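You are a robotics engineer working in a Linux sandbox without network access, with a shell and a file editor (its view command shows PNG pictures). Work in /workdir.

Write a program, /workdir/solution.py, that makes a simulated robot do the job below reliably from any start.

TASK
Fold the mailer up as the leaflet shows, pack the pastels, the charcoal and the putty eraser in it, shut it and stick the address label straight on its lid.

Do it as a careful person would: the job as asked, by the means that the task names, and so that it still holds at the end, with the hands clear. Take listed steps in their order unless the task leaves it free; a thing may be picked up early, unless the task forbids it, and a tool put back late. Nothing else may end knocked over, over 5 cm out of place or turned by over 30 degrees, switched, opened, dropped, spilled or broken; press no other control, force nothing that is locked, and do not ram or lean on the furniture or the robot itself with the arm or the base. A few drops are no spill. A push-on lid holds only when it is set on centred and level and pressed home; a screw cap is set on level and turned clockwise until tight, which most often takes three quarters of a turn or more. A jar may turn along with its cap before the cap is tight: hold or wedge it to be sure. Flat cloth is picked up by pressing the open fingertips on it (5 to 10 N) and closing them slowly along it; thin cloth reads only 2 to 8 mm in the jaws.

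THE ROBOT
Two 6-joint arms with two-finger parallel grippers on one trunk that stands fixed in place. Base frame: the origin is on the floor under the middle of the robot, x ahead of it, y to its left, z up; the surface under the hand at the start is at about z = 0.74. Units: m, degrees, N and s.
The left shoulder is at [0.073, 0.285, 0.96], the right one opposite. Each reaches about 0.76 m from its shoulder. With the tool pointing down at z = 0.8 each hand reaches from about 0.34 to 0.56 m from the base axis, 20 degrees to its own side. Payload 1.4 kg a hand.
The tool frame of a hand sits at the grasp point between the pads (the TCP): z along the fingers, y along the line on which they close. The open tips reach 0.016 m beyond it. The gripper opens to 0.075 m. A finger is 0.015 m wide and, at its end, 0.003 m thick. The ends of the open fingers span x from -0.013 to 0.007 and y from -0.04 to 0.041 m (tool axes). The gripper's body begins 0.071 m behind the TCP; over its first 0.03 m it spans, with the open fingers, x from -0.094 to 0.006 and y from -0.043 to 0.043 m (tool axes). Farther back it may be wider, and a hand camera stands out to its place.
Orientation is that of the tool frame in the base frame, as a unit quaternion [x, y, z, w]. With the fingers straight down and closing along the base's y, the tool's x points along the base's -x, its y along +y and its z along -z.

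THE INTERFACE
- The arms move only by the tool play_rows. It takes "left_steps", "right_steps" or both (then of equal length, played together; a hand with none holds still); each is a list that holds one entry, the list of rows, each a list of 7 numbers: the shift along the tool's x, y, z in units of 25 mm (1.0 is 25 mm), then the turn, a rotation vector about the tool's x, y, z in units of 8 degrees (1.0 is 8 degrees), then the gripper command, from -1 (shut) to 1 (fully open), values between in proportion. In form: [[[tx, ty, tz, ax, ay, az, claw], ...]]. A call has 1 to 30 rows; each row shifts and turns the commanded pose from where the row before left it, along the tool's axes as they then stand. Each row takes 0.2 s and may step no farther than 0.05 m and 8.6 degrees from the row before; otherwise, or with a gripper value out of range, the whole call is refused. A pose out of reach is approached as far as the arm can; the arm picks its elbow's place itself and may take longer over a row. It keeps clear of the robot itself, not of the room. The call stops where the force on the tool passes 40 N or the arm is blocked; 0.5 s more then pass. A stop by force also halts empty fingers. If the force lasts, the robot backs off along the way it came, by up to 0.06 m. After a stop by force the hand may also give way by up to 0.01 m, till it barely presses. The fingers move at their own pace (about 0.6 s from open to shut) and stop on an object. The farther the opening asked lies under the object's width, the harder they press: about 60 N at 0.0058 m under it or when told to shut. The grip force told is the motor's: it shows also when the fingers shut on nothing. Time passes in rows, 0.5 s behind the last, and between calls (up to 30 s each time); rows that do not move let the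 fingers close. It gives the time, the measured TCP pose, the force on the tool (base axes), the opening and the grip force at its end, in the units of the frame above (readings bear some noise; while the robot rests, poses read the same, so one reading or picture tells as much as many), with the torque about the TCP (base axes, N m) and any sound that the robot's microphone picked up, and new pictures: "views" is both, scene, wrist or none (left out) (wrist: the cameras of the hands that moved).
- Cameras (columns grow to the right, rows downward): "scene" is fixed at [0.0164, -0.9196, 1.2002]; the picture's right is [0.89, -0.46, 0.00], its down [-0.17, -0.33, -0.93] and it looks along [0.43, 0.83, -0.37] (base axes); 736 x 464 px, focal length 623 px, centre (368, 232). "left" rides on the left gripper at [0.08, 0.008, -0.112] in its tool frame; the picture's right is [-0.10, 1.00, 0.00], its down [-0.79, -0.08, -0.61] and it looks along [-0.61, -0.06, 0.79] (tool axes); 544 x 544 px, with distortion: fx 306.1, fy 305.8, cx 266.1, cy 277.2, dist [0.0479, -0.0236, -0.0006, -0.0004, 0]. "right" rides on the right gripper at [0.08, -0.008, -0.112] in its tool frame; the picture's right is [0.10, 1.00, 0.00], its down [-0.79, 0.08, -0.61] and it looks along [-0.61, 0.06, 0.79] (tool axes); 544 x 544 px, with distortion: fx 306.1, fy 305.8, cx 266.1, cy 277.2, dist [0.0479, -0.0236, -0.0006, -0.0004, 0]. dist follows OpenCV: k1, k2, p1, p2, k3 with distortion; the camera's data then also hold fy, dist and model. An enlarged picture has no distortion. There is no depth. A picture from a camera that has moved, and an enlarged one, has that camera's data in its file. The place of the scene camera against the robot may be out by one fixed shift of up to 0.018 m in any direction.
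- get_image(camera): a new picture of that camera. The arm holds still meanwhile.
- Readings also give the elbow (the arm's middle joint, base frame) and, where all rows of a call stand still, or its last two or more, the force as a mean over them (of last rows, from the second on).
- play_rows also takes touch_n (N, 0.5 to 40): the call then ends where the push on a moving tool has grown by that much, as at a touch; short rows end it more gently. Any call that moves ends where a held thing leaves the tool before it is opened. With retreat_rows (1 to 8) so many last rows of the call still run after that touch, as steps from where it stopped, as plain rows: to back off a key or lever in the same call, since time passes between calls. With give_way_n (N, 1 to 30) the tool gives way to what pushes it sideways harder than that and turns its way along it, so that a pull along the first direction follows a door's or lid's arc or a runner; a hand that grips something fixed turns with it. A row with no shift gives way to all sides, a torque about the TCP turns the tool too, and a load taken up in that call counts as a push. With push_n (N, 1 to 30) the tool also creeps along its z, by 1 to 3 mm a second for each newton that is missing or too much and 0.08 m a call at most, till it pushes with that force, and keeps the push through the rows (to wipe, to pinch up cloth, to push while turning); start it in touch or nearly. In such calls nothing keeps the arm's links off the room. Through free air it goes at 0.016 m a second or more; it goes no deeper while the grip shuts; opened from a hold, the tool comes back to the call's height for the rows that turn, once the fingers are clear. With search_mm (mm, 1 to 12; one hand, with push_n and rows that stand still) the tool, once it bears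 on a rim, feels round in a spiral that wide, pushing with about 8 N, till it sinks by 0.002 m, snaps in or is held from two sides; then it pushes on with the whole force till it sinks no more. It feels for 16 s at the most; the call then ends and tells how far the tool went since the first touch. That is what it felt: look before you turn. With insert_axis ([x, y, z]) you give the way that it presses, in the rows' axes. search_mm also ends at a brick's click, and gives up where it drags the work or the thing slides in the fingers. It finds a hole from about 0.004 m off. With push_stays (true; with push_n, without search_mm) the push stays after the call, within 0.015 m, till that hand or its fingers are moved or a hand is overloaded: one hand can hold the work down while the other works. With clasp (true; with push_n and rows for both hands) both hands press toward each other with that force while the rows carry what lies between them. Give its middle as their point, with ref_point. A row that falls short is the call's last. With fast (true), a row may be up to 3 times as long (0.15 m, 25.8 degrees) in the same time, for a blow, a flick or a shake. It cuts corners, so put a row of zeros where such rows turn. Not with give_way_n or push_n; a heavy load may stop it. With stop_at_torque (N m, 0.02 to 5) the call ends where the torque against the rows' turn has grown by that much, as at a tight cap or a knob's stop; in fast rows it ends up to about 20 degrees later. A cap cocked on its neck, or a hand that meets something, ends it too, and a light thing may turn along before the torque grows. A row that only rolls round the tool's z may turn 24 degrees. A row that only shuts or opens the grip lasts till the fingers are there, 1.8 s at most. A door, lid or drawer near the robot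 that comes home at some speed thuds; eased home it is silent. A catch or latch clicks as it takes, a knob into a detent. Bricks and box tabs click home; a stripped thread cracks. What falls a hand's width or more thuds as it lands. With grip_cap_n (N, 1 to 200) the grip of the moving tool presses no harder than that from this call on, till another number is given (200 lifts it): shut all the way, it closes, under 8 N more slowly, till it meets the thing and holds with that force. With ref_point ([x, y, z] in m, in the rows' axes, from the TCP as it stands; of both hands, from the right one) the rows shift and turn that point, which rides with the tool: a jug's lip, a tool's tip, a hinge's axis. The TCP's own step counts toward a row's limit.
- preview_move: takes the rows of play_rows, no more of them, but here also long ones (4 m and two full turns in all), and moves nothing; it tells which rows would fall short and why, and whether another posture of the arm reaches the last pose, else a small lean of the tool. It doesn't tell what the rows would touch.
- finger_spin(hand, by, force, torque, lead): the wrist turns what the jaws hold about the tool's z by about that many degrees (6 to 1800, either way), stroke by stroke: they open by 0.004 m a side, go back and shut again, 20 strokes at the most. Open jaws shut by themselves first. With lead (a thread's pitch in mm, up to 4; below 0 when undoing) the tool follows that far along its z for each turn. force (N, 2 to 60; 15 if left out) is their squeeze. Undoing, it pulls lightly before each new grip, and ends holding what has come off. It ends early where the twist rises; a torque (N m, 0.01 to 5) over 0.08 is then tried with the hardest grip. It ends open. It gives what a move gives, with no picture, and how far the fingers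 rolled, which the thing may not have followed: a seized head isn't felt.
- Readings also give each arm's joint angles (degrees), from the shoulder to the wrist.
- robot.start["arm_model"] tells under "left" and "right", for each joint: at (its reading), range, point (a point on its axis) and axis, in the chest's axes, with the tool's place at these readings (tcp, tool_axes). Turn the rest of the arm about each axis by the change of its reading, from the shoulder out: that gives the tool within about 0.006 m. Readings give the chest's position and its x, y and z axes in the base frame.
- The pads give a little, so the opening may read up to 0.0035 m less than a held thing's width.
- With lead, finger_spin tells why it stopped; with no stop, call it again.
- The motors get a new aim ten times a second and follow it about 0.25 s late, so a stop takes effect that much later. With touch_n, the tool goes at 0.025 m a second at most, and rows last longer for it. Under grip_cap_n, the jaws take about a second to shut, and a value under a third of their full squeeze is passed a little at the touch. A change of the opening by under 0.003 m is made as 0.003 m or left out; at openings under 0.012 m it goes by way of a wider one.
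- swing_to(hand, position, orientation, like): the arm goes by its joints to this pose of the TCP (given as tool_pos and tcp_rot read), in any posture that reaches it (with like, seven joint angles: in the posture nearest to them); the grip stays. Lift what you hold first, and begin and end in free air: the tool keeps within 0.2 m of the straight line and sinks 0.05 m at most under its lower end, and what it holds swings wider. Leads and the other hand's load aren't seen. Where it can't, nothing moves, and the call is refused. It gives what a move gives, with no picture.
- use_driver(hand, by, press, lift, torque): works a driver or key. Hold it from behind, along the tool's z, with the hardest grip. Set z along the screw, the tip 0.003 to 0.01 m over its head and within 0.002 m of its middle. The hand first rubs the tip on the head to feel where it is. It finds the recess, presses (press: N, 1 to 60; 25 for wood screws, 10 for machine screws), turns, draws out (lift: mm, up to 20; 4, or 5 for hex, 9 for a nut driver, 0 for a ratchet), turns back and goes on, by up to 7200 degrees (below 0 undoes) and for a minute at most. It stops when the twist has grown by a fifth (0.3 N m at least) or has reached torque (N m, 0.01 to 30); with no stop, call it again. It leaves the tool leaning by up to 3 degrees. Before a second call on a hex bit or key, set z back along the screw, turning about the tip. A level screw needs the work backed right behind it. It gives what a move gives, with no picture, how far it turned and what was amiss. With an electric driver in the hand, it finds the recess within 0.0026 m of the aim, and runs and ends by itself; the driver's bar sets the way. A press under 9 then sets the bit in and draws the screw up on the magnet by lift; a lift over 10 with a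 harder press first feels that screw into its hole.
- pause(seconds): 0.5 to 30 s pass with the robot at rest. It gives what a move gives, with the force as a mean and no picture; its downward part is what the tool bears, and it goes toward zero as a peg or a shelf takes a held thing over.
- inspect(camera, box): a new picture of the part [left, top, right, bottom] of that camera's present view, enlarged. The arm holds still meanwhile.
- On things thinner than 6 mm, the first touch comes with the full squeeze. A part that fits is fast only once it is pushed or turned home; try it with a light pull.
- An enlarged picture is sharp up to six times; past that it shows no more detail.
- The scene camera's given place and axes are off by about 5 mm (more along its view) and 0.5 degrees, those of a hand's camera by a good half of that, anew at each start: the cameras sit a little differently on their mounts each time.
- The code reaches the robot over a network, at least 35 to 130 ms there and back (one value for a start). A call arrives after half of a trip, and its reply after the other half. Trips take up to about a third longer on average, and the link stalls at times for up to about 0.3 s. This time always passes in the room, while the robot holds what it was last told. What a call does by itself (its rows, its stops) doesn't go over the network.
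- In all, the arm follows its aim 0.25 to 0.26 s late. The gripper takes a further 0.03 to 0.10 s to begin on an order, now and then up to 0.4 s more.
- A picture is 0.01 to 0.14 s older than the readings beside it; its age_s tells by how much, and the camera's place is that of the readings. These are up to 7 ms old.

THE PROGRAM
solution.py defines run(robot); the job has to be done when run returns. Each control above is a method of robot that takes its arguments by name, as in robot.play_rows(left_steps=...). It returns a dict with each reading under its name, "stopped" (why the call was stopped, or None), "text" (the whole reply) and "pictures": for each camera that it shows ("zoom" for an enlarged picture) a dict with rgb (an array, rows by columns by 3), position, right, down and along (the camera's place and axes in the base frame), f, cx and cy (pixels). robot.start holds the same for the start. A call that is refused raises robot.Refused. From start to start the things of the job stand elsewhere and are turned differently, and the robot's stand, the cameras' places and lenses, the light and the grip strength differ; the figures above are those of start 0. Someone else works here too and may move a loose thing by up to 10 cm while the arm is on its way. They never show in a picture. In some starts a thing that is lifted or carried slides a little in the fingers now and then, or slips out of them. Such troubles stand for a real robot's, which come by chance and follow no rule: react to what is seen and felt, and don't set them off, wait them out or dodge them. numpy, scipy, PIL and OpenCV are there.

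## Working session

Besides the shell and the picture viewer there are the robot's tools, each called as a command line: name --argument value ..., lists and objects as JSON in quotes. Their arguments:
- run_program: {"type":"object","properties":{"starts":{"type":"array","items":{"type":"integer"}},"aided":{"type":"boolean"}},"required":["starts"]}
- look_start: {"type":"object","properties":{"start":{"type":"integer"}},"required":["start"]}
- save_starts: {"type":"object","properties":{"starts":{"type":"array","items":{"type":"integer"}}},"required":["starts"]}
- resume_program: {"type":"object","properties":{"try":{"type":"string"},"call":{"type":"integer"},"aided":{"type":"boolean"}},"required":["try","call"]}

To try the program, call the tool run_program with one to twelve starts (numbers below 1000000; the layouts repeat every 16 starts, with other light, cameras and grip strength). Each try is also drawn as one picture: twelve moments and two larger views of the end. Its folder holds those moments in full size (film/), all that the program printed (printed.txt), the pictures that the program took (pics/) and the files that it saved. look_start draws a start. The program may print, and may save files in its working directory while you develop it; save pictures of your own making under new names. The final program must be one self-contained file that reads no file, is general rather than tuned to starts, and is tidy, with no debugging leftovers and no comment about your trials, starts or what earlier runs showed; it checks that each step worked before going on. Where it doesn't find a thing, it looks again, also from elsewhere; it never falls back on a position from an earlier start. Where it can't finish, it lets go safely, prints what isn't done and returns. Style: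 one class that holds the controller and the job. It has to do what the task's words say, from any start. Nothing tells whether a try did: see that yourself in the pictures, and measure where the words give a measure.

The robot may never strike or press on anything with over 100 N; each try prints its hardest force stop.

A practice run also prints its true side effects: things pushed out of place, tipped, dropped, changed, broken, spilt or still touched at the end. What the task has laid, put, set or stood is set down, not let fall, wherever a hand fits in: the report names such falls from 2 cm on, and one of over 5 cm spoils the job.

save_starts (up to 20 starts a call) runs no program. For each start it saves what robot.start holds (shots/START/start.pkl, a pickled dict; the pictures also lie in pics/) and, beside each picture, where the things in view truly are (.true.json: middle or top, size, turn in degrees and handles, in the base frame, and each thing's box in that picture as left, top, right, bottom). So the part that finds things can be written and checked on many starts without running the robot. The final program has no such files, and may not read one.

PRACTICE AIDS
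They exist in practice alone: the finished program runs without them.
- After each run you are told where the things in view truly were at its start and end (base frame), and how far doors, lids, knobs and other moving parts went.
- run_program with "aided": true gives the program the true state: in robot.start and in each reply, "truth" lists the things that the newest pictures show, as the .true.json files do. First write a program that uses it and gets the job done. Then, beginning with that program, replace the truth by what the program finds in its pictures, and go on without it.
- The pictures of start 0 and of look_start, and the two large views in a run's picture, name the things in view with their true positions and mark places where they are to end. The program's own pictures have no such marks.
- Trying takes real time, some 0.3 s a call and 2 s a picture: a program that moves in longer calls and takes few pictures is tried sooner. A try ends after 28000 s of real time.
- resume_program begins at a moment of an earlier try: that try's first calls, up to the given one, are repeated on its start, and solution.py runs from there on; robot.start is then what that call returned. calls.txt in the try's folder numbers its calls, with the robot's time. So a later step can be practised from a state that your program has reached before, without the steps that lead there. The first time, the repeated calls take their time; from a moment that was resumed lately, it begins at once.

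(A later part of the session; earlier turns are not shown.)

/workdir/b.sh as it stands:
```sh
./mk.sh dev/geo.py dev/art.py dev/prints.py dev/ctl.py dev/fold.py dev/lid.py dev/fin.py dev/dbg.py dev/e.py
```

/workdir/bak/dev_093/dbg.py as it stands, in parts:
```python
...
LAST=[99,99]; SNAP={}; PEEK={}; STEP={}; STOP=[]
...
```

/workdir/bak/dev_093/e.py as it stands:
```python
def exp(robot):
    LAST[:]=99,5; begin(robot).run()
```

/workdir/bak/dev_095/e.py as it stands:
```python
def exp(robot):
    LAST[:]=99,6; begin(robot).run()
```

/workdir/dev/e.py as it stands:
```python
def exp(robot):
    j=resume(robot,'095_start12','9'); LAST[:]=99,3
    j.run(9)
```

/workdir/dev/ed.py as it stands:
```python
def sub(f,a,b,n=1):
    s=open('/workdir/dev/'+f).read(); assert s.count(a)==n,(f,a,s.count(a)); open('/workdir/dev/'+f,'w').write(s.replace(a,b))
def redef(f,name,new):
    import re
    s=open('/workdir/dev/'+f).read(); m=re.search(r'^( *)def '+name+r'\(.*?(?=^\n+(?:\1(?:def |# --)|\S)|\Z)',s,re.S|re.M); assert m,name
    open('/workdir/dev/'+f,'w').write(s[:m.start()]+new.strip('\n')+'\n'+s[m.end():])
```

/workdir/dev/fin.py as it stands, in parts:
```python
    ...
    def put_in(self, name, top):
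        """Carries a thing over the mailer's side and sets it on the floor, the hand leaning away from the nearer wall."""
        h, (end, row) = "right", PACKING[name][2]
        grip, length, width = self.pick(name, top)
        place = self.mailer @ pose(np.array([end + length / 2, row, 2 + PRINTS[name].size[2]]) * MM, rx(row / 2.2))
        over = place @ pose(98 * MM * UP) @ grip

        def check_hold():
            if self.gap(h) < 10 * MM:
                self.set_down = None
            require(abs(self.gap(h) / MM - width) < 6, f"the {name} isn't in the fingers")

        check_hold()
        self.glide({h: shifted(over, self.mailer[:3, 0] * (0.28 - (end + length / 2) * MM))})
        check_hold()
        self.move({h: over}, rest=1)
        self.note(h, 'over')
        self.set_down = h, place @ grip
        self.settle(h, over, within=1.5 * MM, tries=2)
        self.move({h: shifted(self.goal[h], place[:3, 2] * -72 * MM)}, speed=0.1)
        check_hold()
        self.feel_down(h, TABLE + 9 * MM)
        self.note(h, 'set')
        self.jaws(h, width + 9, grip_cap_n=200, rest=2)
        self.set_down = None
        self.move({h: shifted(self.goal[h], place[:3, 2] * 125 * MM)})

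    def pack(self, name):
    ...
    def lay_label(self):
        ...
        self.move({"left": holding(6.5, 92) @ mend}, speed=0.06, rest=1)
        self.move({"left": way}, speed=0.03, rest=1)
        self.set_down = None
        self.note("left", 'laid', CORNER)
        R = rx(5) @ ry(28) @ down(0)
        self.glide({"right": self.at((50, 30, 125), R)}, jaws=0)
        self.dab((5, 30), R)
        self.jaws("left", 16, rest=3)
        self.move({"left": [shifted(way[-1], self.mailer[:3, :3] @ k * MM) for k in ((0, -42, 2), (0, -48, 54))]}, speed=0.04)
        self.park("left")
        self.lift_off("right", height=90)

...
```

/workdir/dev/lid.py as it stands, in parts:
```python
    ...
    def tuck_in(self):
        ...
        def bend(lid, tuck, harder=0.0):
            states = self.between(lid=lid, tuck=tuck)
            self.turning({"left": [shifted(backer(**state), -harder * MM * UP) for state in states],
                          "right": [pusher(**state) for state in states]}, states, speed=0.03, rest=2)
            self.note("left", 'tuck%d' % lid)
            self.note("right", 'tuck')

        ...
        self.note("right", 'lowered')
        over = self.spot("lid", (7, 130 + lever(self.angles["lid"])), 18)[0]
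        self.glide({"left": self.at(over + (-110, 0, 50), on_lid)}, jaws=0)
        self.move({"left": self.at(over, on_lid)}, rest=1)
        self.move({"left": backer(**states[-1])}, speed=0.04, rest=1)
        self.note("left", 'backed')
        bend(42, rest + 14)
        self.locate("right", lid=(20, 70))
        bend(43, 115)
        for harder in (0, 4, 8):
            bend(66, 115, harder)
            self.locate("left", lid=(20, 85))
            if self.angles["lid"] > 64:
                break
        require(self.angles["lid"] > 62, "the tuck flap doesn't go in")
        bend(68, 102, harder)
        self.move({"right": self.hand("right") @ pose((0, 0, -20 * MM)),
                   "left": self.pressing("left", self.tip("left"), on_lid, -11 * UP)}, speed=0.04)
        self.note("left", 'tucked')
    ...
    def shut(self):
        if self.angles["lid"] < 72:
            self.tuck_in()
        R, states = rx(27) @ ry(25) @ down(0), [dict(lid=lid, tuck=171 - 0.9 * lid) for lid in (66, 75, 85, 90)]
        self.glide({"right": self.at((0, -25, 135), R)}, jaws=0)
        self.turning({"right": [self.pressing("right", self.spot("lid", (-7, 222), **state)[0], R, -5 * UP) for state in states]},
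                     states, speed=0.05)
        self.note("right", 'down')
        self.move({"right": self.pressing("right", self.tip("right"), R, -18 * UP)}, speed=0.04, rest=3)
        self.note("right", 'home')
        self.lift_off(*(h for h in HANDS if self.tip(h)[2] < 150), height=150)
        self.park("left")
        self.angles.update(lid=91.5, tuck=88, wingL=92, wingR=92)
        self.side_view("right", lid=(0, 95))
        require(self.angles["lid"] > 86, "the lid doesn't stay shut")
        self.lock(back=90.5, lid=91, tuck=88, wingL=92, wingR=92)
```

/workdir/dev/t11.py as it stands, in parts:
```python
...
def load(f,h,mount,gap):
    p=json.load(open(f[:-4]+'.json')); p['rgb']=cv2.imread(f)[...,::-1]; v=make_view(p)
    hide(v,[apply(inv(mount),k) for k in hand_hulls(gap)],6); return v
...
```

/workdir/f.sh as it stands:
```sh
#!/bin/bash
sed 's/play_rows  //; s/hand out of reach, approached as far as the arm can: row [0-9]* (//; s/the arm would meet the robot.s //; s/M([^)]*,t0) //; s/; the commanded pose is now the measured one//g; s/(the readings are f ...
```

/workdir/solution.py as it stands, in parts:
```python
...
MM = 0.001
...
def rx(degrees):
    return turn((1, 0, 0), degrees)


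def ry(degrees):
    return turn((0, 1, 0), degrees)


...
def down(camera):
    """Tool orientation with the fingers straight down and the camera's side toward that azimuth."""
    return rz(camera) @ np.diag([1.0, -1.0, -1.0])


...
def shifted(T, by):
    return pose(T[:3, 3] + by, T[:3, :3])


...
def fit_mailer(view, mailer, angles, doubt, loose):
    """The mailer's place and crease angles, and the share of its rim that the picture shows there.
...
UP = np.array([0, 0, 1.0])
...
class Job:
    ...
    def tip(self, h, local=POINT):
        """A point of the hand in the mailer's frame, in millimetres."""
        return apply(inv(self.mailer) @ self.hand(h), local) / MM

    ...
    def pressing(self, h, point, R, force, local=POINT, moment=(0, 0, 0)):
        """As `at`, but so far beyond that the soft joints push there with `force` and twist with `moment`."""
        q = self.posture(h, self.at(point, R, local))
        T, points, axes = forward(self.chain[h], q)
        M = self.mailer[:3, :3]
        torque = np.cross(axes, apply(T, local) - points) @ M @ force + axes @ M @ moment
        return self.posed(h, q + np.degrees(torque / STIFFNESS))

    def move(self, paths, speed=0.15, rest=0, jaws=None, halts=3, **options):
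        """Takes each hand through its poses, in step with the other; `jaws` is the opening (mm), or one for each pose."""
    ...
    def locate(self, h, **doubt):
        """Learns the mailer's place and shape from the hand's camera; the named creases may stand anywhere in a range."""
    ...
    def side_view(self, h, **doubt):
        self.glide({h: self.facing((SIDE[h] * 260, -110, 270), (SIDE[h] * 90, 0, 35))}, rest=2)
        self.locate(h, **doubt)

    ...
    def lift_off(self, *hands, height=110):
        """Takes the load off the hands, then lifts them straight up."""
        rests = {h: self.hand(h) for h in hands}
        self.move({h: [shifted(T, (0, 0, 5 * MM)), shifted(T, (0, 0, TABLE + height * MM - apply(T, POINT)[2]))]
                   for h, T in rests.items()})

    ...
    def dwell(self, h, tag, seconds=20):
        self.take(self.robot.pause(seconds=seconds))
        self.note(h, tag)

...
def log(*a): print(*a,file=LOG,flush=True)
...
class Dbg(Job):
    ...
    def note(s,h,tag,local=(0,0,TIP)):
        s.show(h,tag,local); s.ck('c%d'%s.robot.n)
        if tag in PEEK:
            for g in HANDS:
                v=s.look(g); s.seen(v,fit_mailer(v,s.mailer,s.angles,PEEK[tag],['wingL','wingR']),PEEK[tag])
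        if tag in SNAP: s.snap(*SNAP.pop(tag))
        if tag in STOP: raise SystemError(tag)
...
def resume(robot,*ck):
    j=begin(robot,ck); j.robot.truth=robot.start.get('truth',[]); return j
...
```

```bash
cd /workdir && python3 - <<'E'
exec(open('dev/ed.py').read())
sub('lid.py','bend(43, 115)','bend(43, 110)')
sub('lid.py','bend(66, 115, harder)','bend(66, 107, harder)')
sub('lid.py','''speed=0.04, rest=3)
        self.note("right", 'home')
''','''speed=0.04)
        self.dwell("right", 'home', 30)
''')
sub('fin.py','''        self.move({h: shifted(self.goal[h], place[:3, 2] * 125 * MM)})
''','''        self.move({h: shifted(self.goal[h], place[:3, 2] * 98 * MM)})
''')
open('dev/e.py','w').write("def exp(robot):\n    j=resume(robot,'098_start12','c557'); LAST[:]=16,0; j.angles['lid']=85\n    j.move({'right': j.pressing('right', j.tip('right'), rx(27) @ ry(25) @ down(0), -18 * UP)}, speed=0.04)\n    for i in range(2): j.dwell('right','d',30)\n    j.lift_off('right',height=150); j.side_view('right',lid=(0,95)); j.dwell('right','d',10); j.locate('right',lid=(0,95))\n")
E
./b.sh; cat > /tmp/t.py <<'E'
__name__='x'; exec(open('/workdir/solution.py').read().split('class Unfinished')[0])
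import pickle,glob
fs=[]
for r in sorted(glob.glob('/workdir/runs/09[38]_*')):
    L=open(r+'/log.txt').read()
    if '===== 15' in L: fs+=[r+'/view_%s.pkl'%n for n in re.findall(r'(\d+) SEE r.*lid=8',L.split('===== 15')[1])]
for f in fs:
    d=pickle.load(open(f,'rb')); v=SimpleNamespace(**{k:(x.astype('f4') if k in('colour','chroma','teal','grey') else x) for k,x in d['view'].items()})
    out=[]
    for lid in (91.5,88,85,82,79):
        fit=fit_mailer(v,d['mailer'],{**d['angles'],'back':90.5,'lid':lid,'tuck':179.5-lid},{},[]); out.append('%.2f/%d'%(fit.share,sum(fit.good.values())))
    print(f[14:],d['true'].get('lid'),out)
E
python3 /tmp/t.py
```

```text
built
093_start1/view_474.pkl 91.2 ['0.74/223', '0.67/215', '0.77/218', '0.72/198', '0.66/181']
093_start10/view_520.pkl 91.5 ['0.73/228', '0.69/228', '0.75/224', '0.71/204', '0.70/198']
093_start15/view_544.pkl 91.2 ['0.75/230', '0.71/230', '0.79/230', '0.73/205', '0.69/195']
093_start19/view_466.pkl 91.2 ['0.72/218', '0.65/209', '0.75/215', '0.70/195', '0.67/186']
093_start29/view_490.pkl 91.2 ['0.64/193', '0.59/193', '0.66/193', '0.72/203', '0.68/191']
093_start30/view_467.pkl 91.5 ['0.75/220', '0.70/218', '0.78/215', '0.71/195', '0.68/183']
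093_start4/view_495.pkl 91.5 ['0.75/229', '0.71/229', '0.78/224', '0.73/205', '0.71/197']
093_start5/view_488.pkl 91.5 ['0.76/229', '0.70/229', '0.79/229', '0.73/207', '0.69/194']
093_start8/view_455.pkl 91.4 ['0.76/229', '0.70/227', '0.79/228', '0.73/204', '0.69/194']
093_start9/view_489.pkl 91.5 ['0.75/234', '0.71/234', '0.78/230', '0.73/212', '0.71/205']
098_start12/view_552.pkl 79.5 ['0.66/206', '0.53/177', '0.61/184', '0.76/218', '0.80/230']
098_start12/view_555.pkl 79.5 ['0.65/193', '0.48/154', '0.57/162', '0.78/215', '0.78/212']
098_start12/view_561.pkl 80.3 ['0.62/175', '0.50/153', '0.59/156', '0.83/219', '0.79/197']
```

resume_program --try "098_start12" --call 557 --aided true

```text
start 12: the program ran to its end; ended at 1458 s after 8 calls; force stops 0; side effects: kit pastels was dropped, not set down; picture: runs/099_start12/film.png
truly, at the start (base frame, m): mailer middle [0.253, 0.022, 0.741], turned -96.0 degrees; pastels middle [0.37, -0.406, 0.757], turned -90.0 degrees; mailer inside top [0.257, 0.021, 0.743], turned -96.0 degrees; charcoal middle [0.295, -0.401, 0.756], turned -96.0 degrees; putty eraser middle [0.231, -0.408, 0.756], turned -85.0 degrees; label middle [0.298, 0.38, 0.815], turned -90.0 degrees; mailer back wall middle [0.347, 0.013, 0.741], turned to -0.0 degrees (shut 90.0, open 0.0); mailer right inner wall middle [0.232, -0.188, 0.741], turned to 0.0 degrees (shut 90.0, open 0.0); mailer front wall middle [0.159, 0.031, 0.741], turned to -0.0 degrees (shut 90.0, open 0.0); mailer left outer wall middle [0.266, 0.155, 0.741], turned to -0.0 degrees (shut 90.0, open 0.0); picking board middle [0.305, -0.402, 0.744], turned -93.0 degrees; mailer left back ear middle [0.357, 0.134, 0.741], turned to 0.0 degrees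 (shut 90.0, open 0.0); mailer right wall top middle [0.236, -0.15, 0.741], turned to 0.0 degrees (shut 90.0, open 0.0); mailer right outer wall middle [0.24, -0.112, 0.741], turned to -0.0 degrees (shut 90.0, open 0.0); mailer right back ear middle [0.334, -0.108, 0.741], turned to 0.0 degrees (shut 90.0, open 0.0); mailer left front ear middle [0.172, 0.152, 0.741], turned to -0.0 degrees (shut 90.0, open 0.0)
truly, at the end (base frame, m): mailer middle [0.343, 0.008, 0.741], turned -71.0 degrees; pastels middle [0.365, -0.146, 0.749], turned -159.0 degrees; mailer inside top [0.347, 0.009, 0.743], turned -71.0 degrees; charcoal middle [0.38, 0.022, 0.751], turned -72.0 degrees; putty eraser middle [0.349, -0.053, 0.751], turned 18.0 degrees; label middle [0.298, 0.38, 0.815], turned -90.0 degrees; mailer right lid wing middle [0.401, -0.067, 0.869], turned to 83.2 degrees (shut 90.0, open 0.0); mailer right wall top middle [0.374, -0.082, 0.813], turned to 86.5 degrees (shut 90.0, open 0.0); mailer tuck flap middle [0.364, 0.015, 0.932], turned to 77.8 degrees (shut 90.0, open 0.0); mailer right front ear middle [0.343, -0.093, 0.776], turned to 89.5 degrees (shut 90.0, open 0.0); mailer right outer wall middle [0.375, -0.085, 0.777], turned to 89.6 degrees (shut 90.0, open 0.0); mailer right inner wall middle [0.373, -0.078, 0.778], turned to 93.0 degrees (shut 90.0, open 0.0); label feeder middle [0.324, 0.38, 0.777], turned -90.0 degrees; mailer lid middle [0.396, 0.027, 0.87], turned to 2.5 degrees (shut 90.0, open 0.0); mailer front wall middle [0.287, -0.012, 0.777], turned to 89.4 degrees (shut 90.0, open 0.0); mailer back wall middle [0.398, 0.028, 0.777], turned to 90.0 degrees (shut 90.0, open 0.0)
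truly, parts that move: mailer back wall turns from 90 (shut) to 0 (open) degrees: -0 at the start, -0 to 91.1 on the way, 90 at the end; mailer right inner wall turns from 90 (shut) to 0 (open) degrees: 0 at the start, 0 to 93 on the way, 93 at the end; mailer front wall turns from 90 (shut) to 0 (open) degrees: -0 at the start, -0 to 91 on the way, 89.4 at the end; mailer left outer wall turns from 90 (shut) to 0 (open) degrees: -0 at the start, -0 to 89.6 on the way, 89.6 at the end; mailer left back ear turns from 90 (shut) to 0 (open) degrees: 0 at the start, 0 to 89.5 on the way, 89.5 at the end; mailer right wall top turns from 90 (shut) to 0 (open) degrees: 0 at the start, 0 to 86.7 on the way, 86.5 at the end; mailer right outer wall turns from 90 (shut) to 0 (open) degrees: -0 at the start, -0 to 89.6 on the way, 89.6 at the end; mailer right back ear turns from 90 (shut) to 0 (open) degrees: 0 at the start, 0 to 0 on the way, 0 at the end
```

```bash
cd /workdir && cat runs/099*/log.txt | ./f.sh 150
```

```text
559 d r p 24.6,-63.2,46.4 d 4,-9,-4 F -2,2,2 g0 lid=2 wingR=83
560 d r p 24.7,-63.3,46.4 d 4,-9,-4 F -2,2,2 g0 
563 SEE r 0.84/452 mv -13.3,-37.6,16.8 err -4,-7,0 lid=4 wingR=92(83)
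564 d r p 160.7,-48.9,187.4 d -2,-2,1 F -1,1,-2 g0 tuck=78
565 SEE r 0.85/448 mv -0.2,-0.0,-0.0 err -4,-7,0 lid=4
```

```bash
cd /workdir && cat b.sh && cat dev/e.py && wc -l dev/*.py | tail -40 && cat dev/lid.py
```

```text
./mk.sh dev/geo.py dev/art.py dev/prints.py dev/ctl.py dev/fold.py dev/lid.py dev/fin.py dev/dbg.py dev/e.py
def exp(robot):
    j=resume(robot,'098_start12','c557'); LAST[:]=16,0; j.angles['lid']=85
    j.move({'right': j.pressing('right', j.tip('right'), rx(27) @ ry(25) @ down(0), -18 * UP)}, speed=0.04)
    for i in range(2): j.dwell('right','d',30)
    j.lift_off('right',height=150); j.side_view('right',lid=(0,95)); j.dwell('right','d',10); j.locate('right',lid=(0,95))
    12 dev/r10.py
    20 dev/r11.py
    20 dev/r12.py
    18 dev/r13.py
    14 dev/r14.py
     8 dev/r15.py
    36 dev/r2.py
     7 dev/r3.py
    41 dev/r4.py
    23 dev/r5.py
    10 dev/r6.py
     8 dev/r7.py
     7 dev/r8.py
    20 dev/r9.py
    20 dev/roll1.py
    12 dev/seestat.py
    18 dev/sides.py
    82 dev/sim.py
    22 dev/t1.py
    16 dev/t10.py
    28 dev/t11.py
    29 dev/t12.py
    30 dev/t13.py
    23 dev/t14.py
     9 dev/t2.py
    23 dev/t3.py
     5 dev/t4.py
    17 dev/t5.py
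    23 dev/t6.py
     6 dev/t7.py
    12 dev/t8.py
    11 dev/t9.py
    14 dev/track.py
    16 dev/tuck.py
   127 dev/vis0.py
     6 dev/vm.py
     7 dev/vs.py
    20 dev/vt.py
    14 dev/w1.py
  3623 total

    # ------------------------------------------------------------ the lid's flaps

    def bending(self, h, grip, angles, rests, weight):
        """The pose in which a hand that pinches a flap of the lid holds the creases at `angles` against their spring."""
        point, R = self.held(grip, **angles)
        creases = [self.crease(name, **angles) for name in ("back", *angles)]
        A = np.array([np.r_[np.cross(C[:3, 0], (point - C[:3, 3]) * MM), C[:3, 0]] for C in creases])
        moments = [0] + [crease_moment(name, angle, rests[name]) for name, angle in angles.items()]
        effort, slack = np.diag([100.0] * 3 + [0.5] * 3), np.diag([0.1] + [1e-4] * len(angles))
        load = np.r_[-weight * UP, 0, 0, 0]
        wrench = load + effort @ A.T @ np.linalg.solve(A @ effort @ A.T + slack, moments - A @ load)
        return self.pressing(h, point, R, wrench[:3], moment=wrench[3:])

    def between(self, **ends):
        """The states through which the creases pass on their way to these angles."""
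        begins = [self.angles.get(name, 0) for name in ends]
        count = int(np.abs(np.subtract(list(ends.values()), begins)).max() / 12) + 2
        return [dict(zip(ends, k)) for k in np.linspace(begins, list(ends.values()), count)[1:]]

    def carry(self, grips, rests, lid, angle, weight=0):
        """Takes pinched flaps of the lid, and the lid by them, to these angles."""
        states = self.between(lid=lid, **{grip.panel: angle for grip in grips.values()})
        self.turning({h: [self.bending(h, grip, {name: state[name] for name in ("lid", grip.panel)},
                                       {"lid": max(rests[0], state["lid"] - 6), grip.panel: rests[1]}, weight)
                          for state in states] for h, grip in grips.items()}, states, speed=0.08, rest=1)
        self.note(list(grips)[0], 'carried')

    def fold_tuck(self):
        self.clamp("left", lean=38)
        self.park("right")
        grips = {"right": grip_on("tuck", (15, 272), (-0.6, -1), (1, 0))}
        self.pinch("right", grips["right"], 75, tuck=36)
        self.carry(grips, (self.angles["lid"], 0), -32, 112)
        self.dwell("right", 'bent')
        self.carry(grips, (-6, 68), -3, 73)
        self.release("right")
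        self.angles.update(lid=-3, tuck=66)
        self.side_view("right", lid=(-60, 20), tuck=(0, 120))
        require(self.angles["tuck"] > 45, "the tuck flap isn't folded")

    def fold_wing(self, h):
        """One finger pushes the wing round while the other comes to back the lid, and the two squeeze the fold."""
        s, name = SIDE[h], "wing" + h[0].upper()
        R = rx(-2) @ ry(s * 62) @ down(90 - 90 * s)

        def fork(wing, lid, back, off=0.0, pushing=False):
            P = panel_poses({**self.angles, "lid": lid, name: wing})[name]
            point = apply(P, np.array([s * 129, 192, -off]) * MM) / MM
            gap = np.clip(61 + back - point[1], 0, 75)
            force = P[:3, 2] * (1, wing < 90, 0) * crease_moment(name, wing) / (42 * MM) * pushing
            return self.pressing(h, point, R, force, np.array([-7.5, s * gap / 2, 16]) * MM), gap

        self.clamp(OTHER[h], lean=25 if h == "left" else 38)
        self.side_view(h, lid=(-45, 15))
        start = fork(0, self.angles["lid"], -99, off=24)[0]
        self.glide({h: shifted(start, self.mailer[:3, :3] @ (s * 55, 0, 25) * MM)}, jaws=0)
        self.move({h: start}, rest=1)
        way = [(12, self.angles["lid"], -99), (20, 6, -30), (40, 7, -15), (60, 4, 5), (78, 2, 18), (95, 0, 18), (112, 0, 10),
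               (128, 0, 3), (140, 0, 0), (151, 0, 0)]
        path, gaps = zip(*(fork(*row, pushing=True) for row in way))
        self.turning({h: path}, [{name: wing, "lid": lid} for wing, lid, _ in way], jaws=list(gaps), speed=0.04, rest=2)
        self.dwell(h, 'squeezed')
        way = [(135, 0, 3), (115, 0, 8), (95, 0, 12), (75, 0, 12)]
        path, gaps = zip(*(fork(*row) for row in way))
        self.turning({h: path}, [{name: max(wing, 92), "lid": lid} for wing, lid, _ in way], jaws=list(gaps), speed=0.06)
        self.move({h: shifted(self.goal[h], self.mailer[:3, :3] @ (s * 60, 0, 20) * MM)})
        self.note(h, 'free')
        self.park(h)
        self.side_view(h, lid=(-30, 15), **{name: (0, 120)})
        require(self.angles[name] > 78, f"the lid's {h} wing isn't folded in")

    def spot(self, panel, place, off=0.0, **angles):
        """A place (mm) on a panel's outer face, and the way into the panel there."""
        P = panel_poses({**self.angles, **angles})[panel]
        return apply(P, np.array([*place, -3 - off]) * MM) / MM, P[:3, 2]

    def tuck_in(self):
        """One hand presses the lid down while the other bends the tuck flap in behind the front wall."""
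        on_lid, tuck_spot, rest = rx(-6) @ ry(-35) @ down(180), (-7, 284), self.angles["tuck"]

        def on_tuck(lid):
            return rx(np.interp(lid, (-15, 45), (20, 50))) @ ry(25) @ down(0)

        def lever(lid):
            return np.interp(lid, (18, 42), (55, 35))

        def bending(tuck):
            return PANELS["tuck"].stiffness * (tuck - rest) / (40 * MM)

        def pusher(lid, tuck):
            point, normal = self.spot("tuck", tuck_spot, 3, lid=lid, tuck=tuck)
            return self.pressing("right", point, on_tuck(lid), normal * bending(tuck))

        def backer(lid, tuck):
            point, normal = self.spot("lid", (7, 130 + lever(lid)), lid=lid)
            moment = 0.33 - bending(tuck) * (30 + 114 * np.cos(np.radians(tuck))) * MM
            return self.pressing("left", point, on_lid, normal * moment / (lever(lid) * MM))

        def bend(lid, tuck, harder=0.0):
            states = self.between(lid=lid, tuck=tuck)
            self.turning({"left": [shifted(backer(**state), -harder * MM * UP) for state in states],
                          "right": [pusher(**state) for state in states]}, states, speed=0.03, rest=2)
            self.note("left", 'tuck%d' % lid)
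            self.note("right", 'tuck')

        self.release(*HANDS)
        self.side_view("right", lid=(-30, 70))
        lid = self.angles["lid"]
        self.glide({"right": self.at(self.spot("tuck", tuck_spot, 30)[0] + (30, -10, 25), on_tuck(lid))}, jaws=0)
        self.move({"right": [self.at(self.spot("tuck", tuck_spot, off)[0], on_tuck(lid)) for off in (25, 6)]}, speed=0.08, rest=1)
        states = self.between(lid=max(18, lid + 4), tuck=rest + 8)
        self.turning({"right": [pusher(**state) for state in states]}, states, speed=0.05, rest=1)
        self.note("right", 'lowered')
        over = self.spot("lid", (7, 130 + lever(self.angles["lid"])), 18)[0]
        self.glide({"left": self.at(over + (-110, 0, 50), on_lid)}, jaws=0)
        self.move({"left": self.at(over, on_lid)}, rest=1)
        self.move({"left": backer(**states[-1])}, speed=0.04, rest=1)
        self.note("left", 'backed')
        bend(42, rest + 14)
        self.locate("right", lid=(20, 70))
        bend(43, 110)
        for harder in (0, 4, 8):
            bend(66, 107, harder)
            self.locate("left", lid=(20, 85))
            if self.angles["lid"] > 64:
                break
        require(self.angles["lid"] > 62, "the tuck flap doesn't go in")
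        bend(68, 102, harder)
        self.move({"right": self.hand("right") @ pose((0, 0, -20 * MM)),
                   "left": self.pressing("left", self.tip("left"), on_lid, -11 * UP)}, speed=0.04)
        self.note("left", 'tucked')
        self.move({"right": self.at((10, -75, 140), on_tuck(0))})

    def shut(self):
        if self.angles["lid"] < 72:
            self.tuck_in()
        R, states = rx(27) @ ry(25) @ down(0), [dict(lid=lid, tuck=171 - 0.9 * lid) for lid in (66, 75, 85, 90)]
        self.glide({"right": self.at((0, -25, 135), R)}, jaws=0)
        self.turning({"right": [self.pressing("right", self.spot("lid", (-7, 222), **state)[0], R, -5 * UP) for state in states]},
                     states, speed=0.05)
        self.note("right", 'down')
        self.move({"right": self.pressing("right", self.tip("right"), R, -18 * UP)}, speed=0.04)
        self.dwell("right", 'home', 30)
        self.lift_off(*(h for h in HANDS if self.tip(h)[2] < 150), height=150)
        self.park("left")
        self.angles.update(lid=91.5, tuck=88, wingL=92, wingR=92)
        self.side_view("right", lid=(0, 95))
        require(self.angles["lid"] > 86, "the lid doesn't stay shut")
        self.lock(back=90.5, lid=91, tuck=88, wingL=92, wingR=92)
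```

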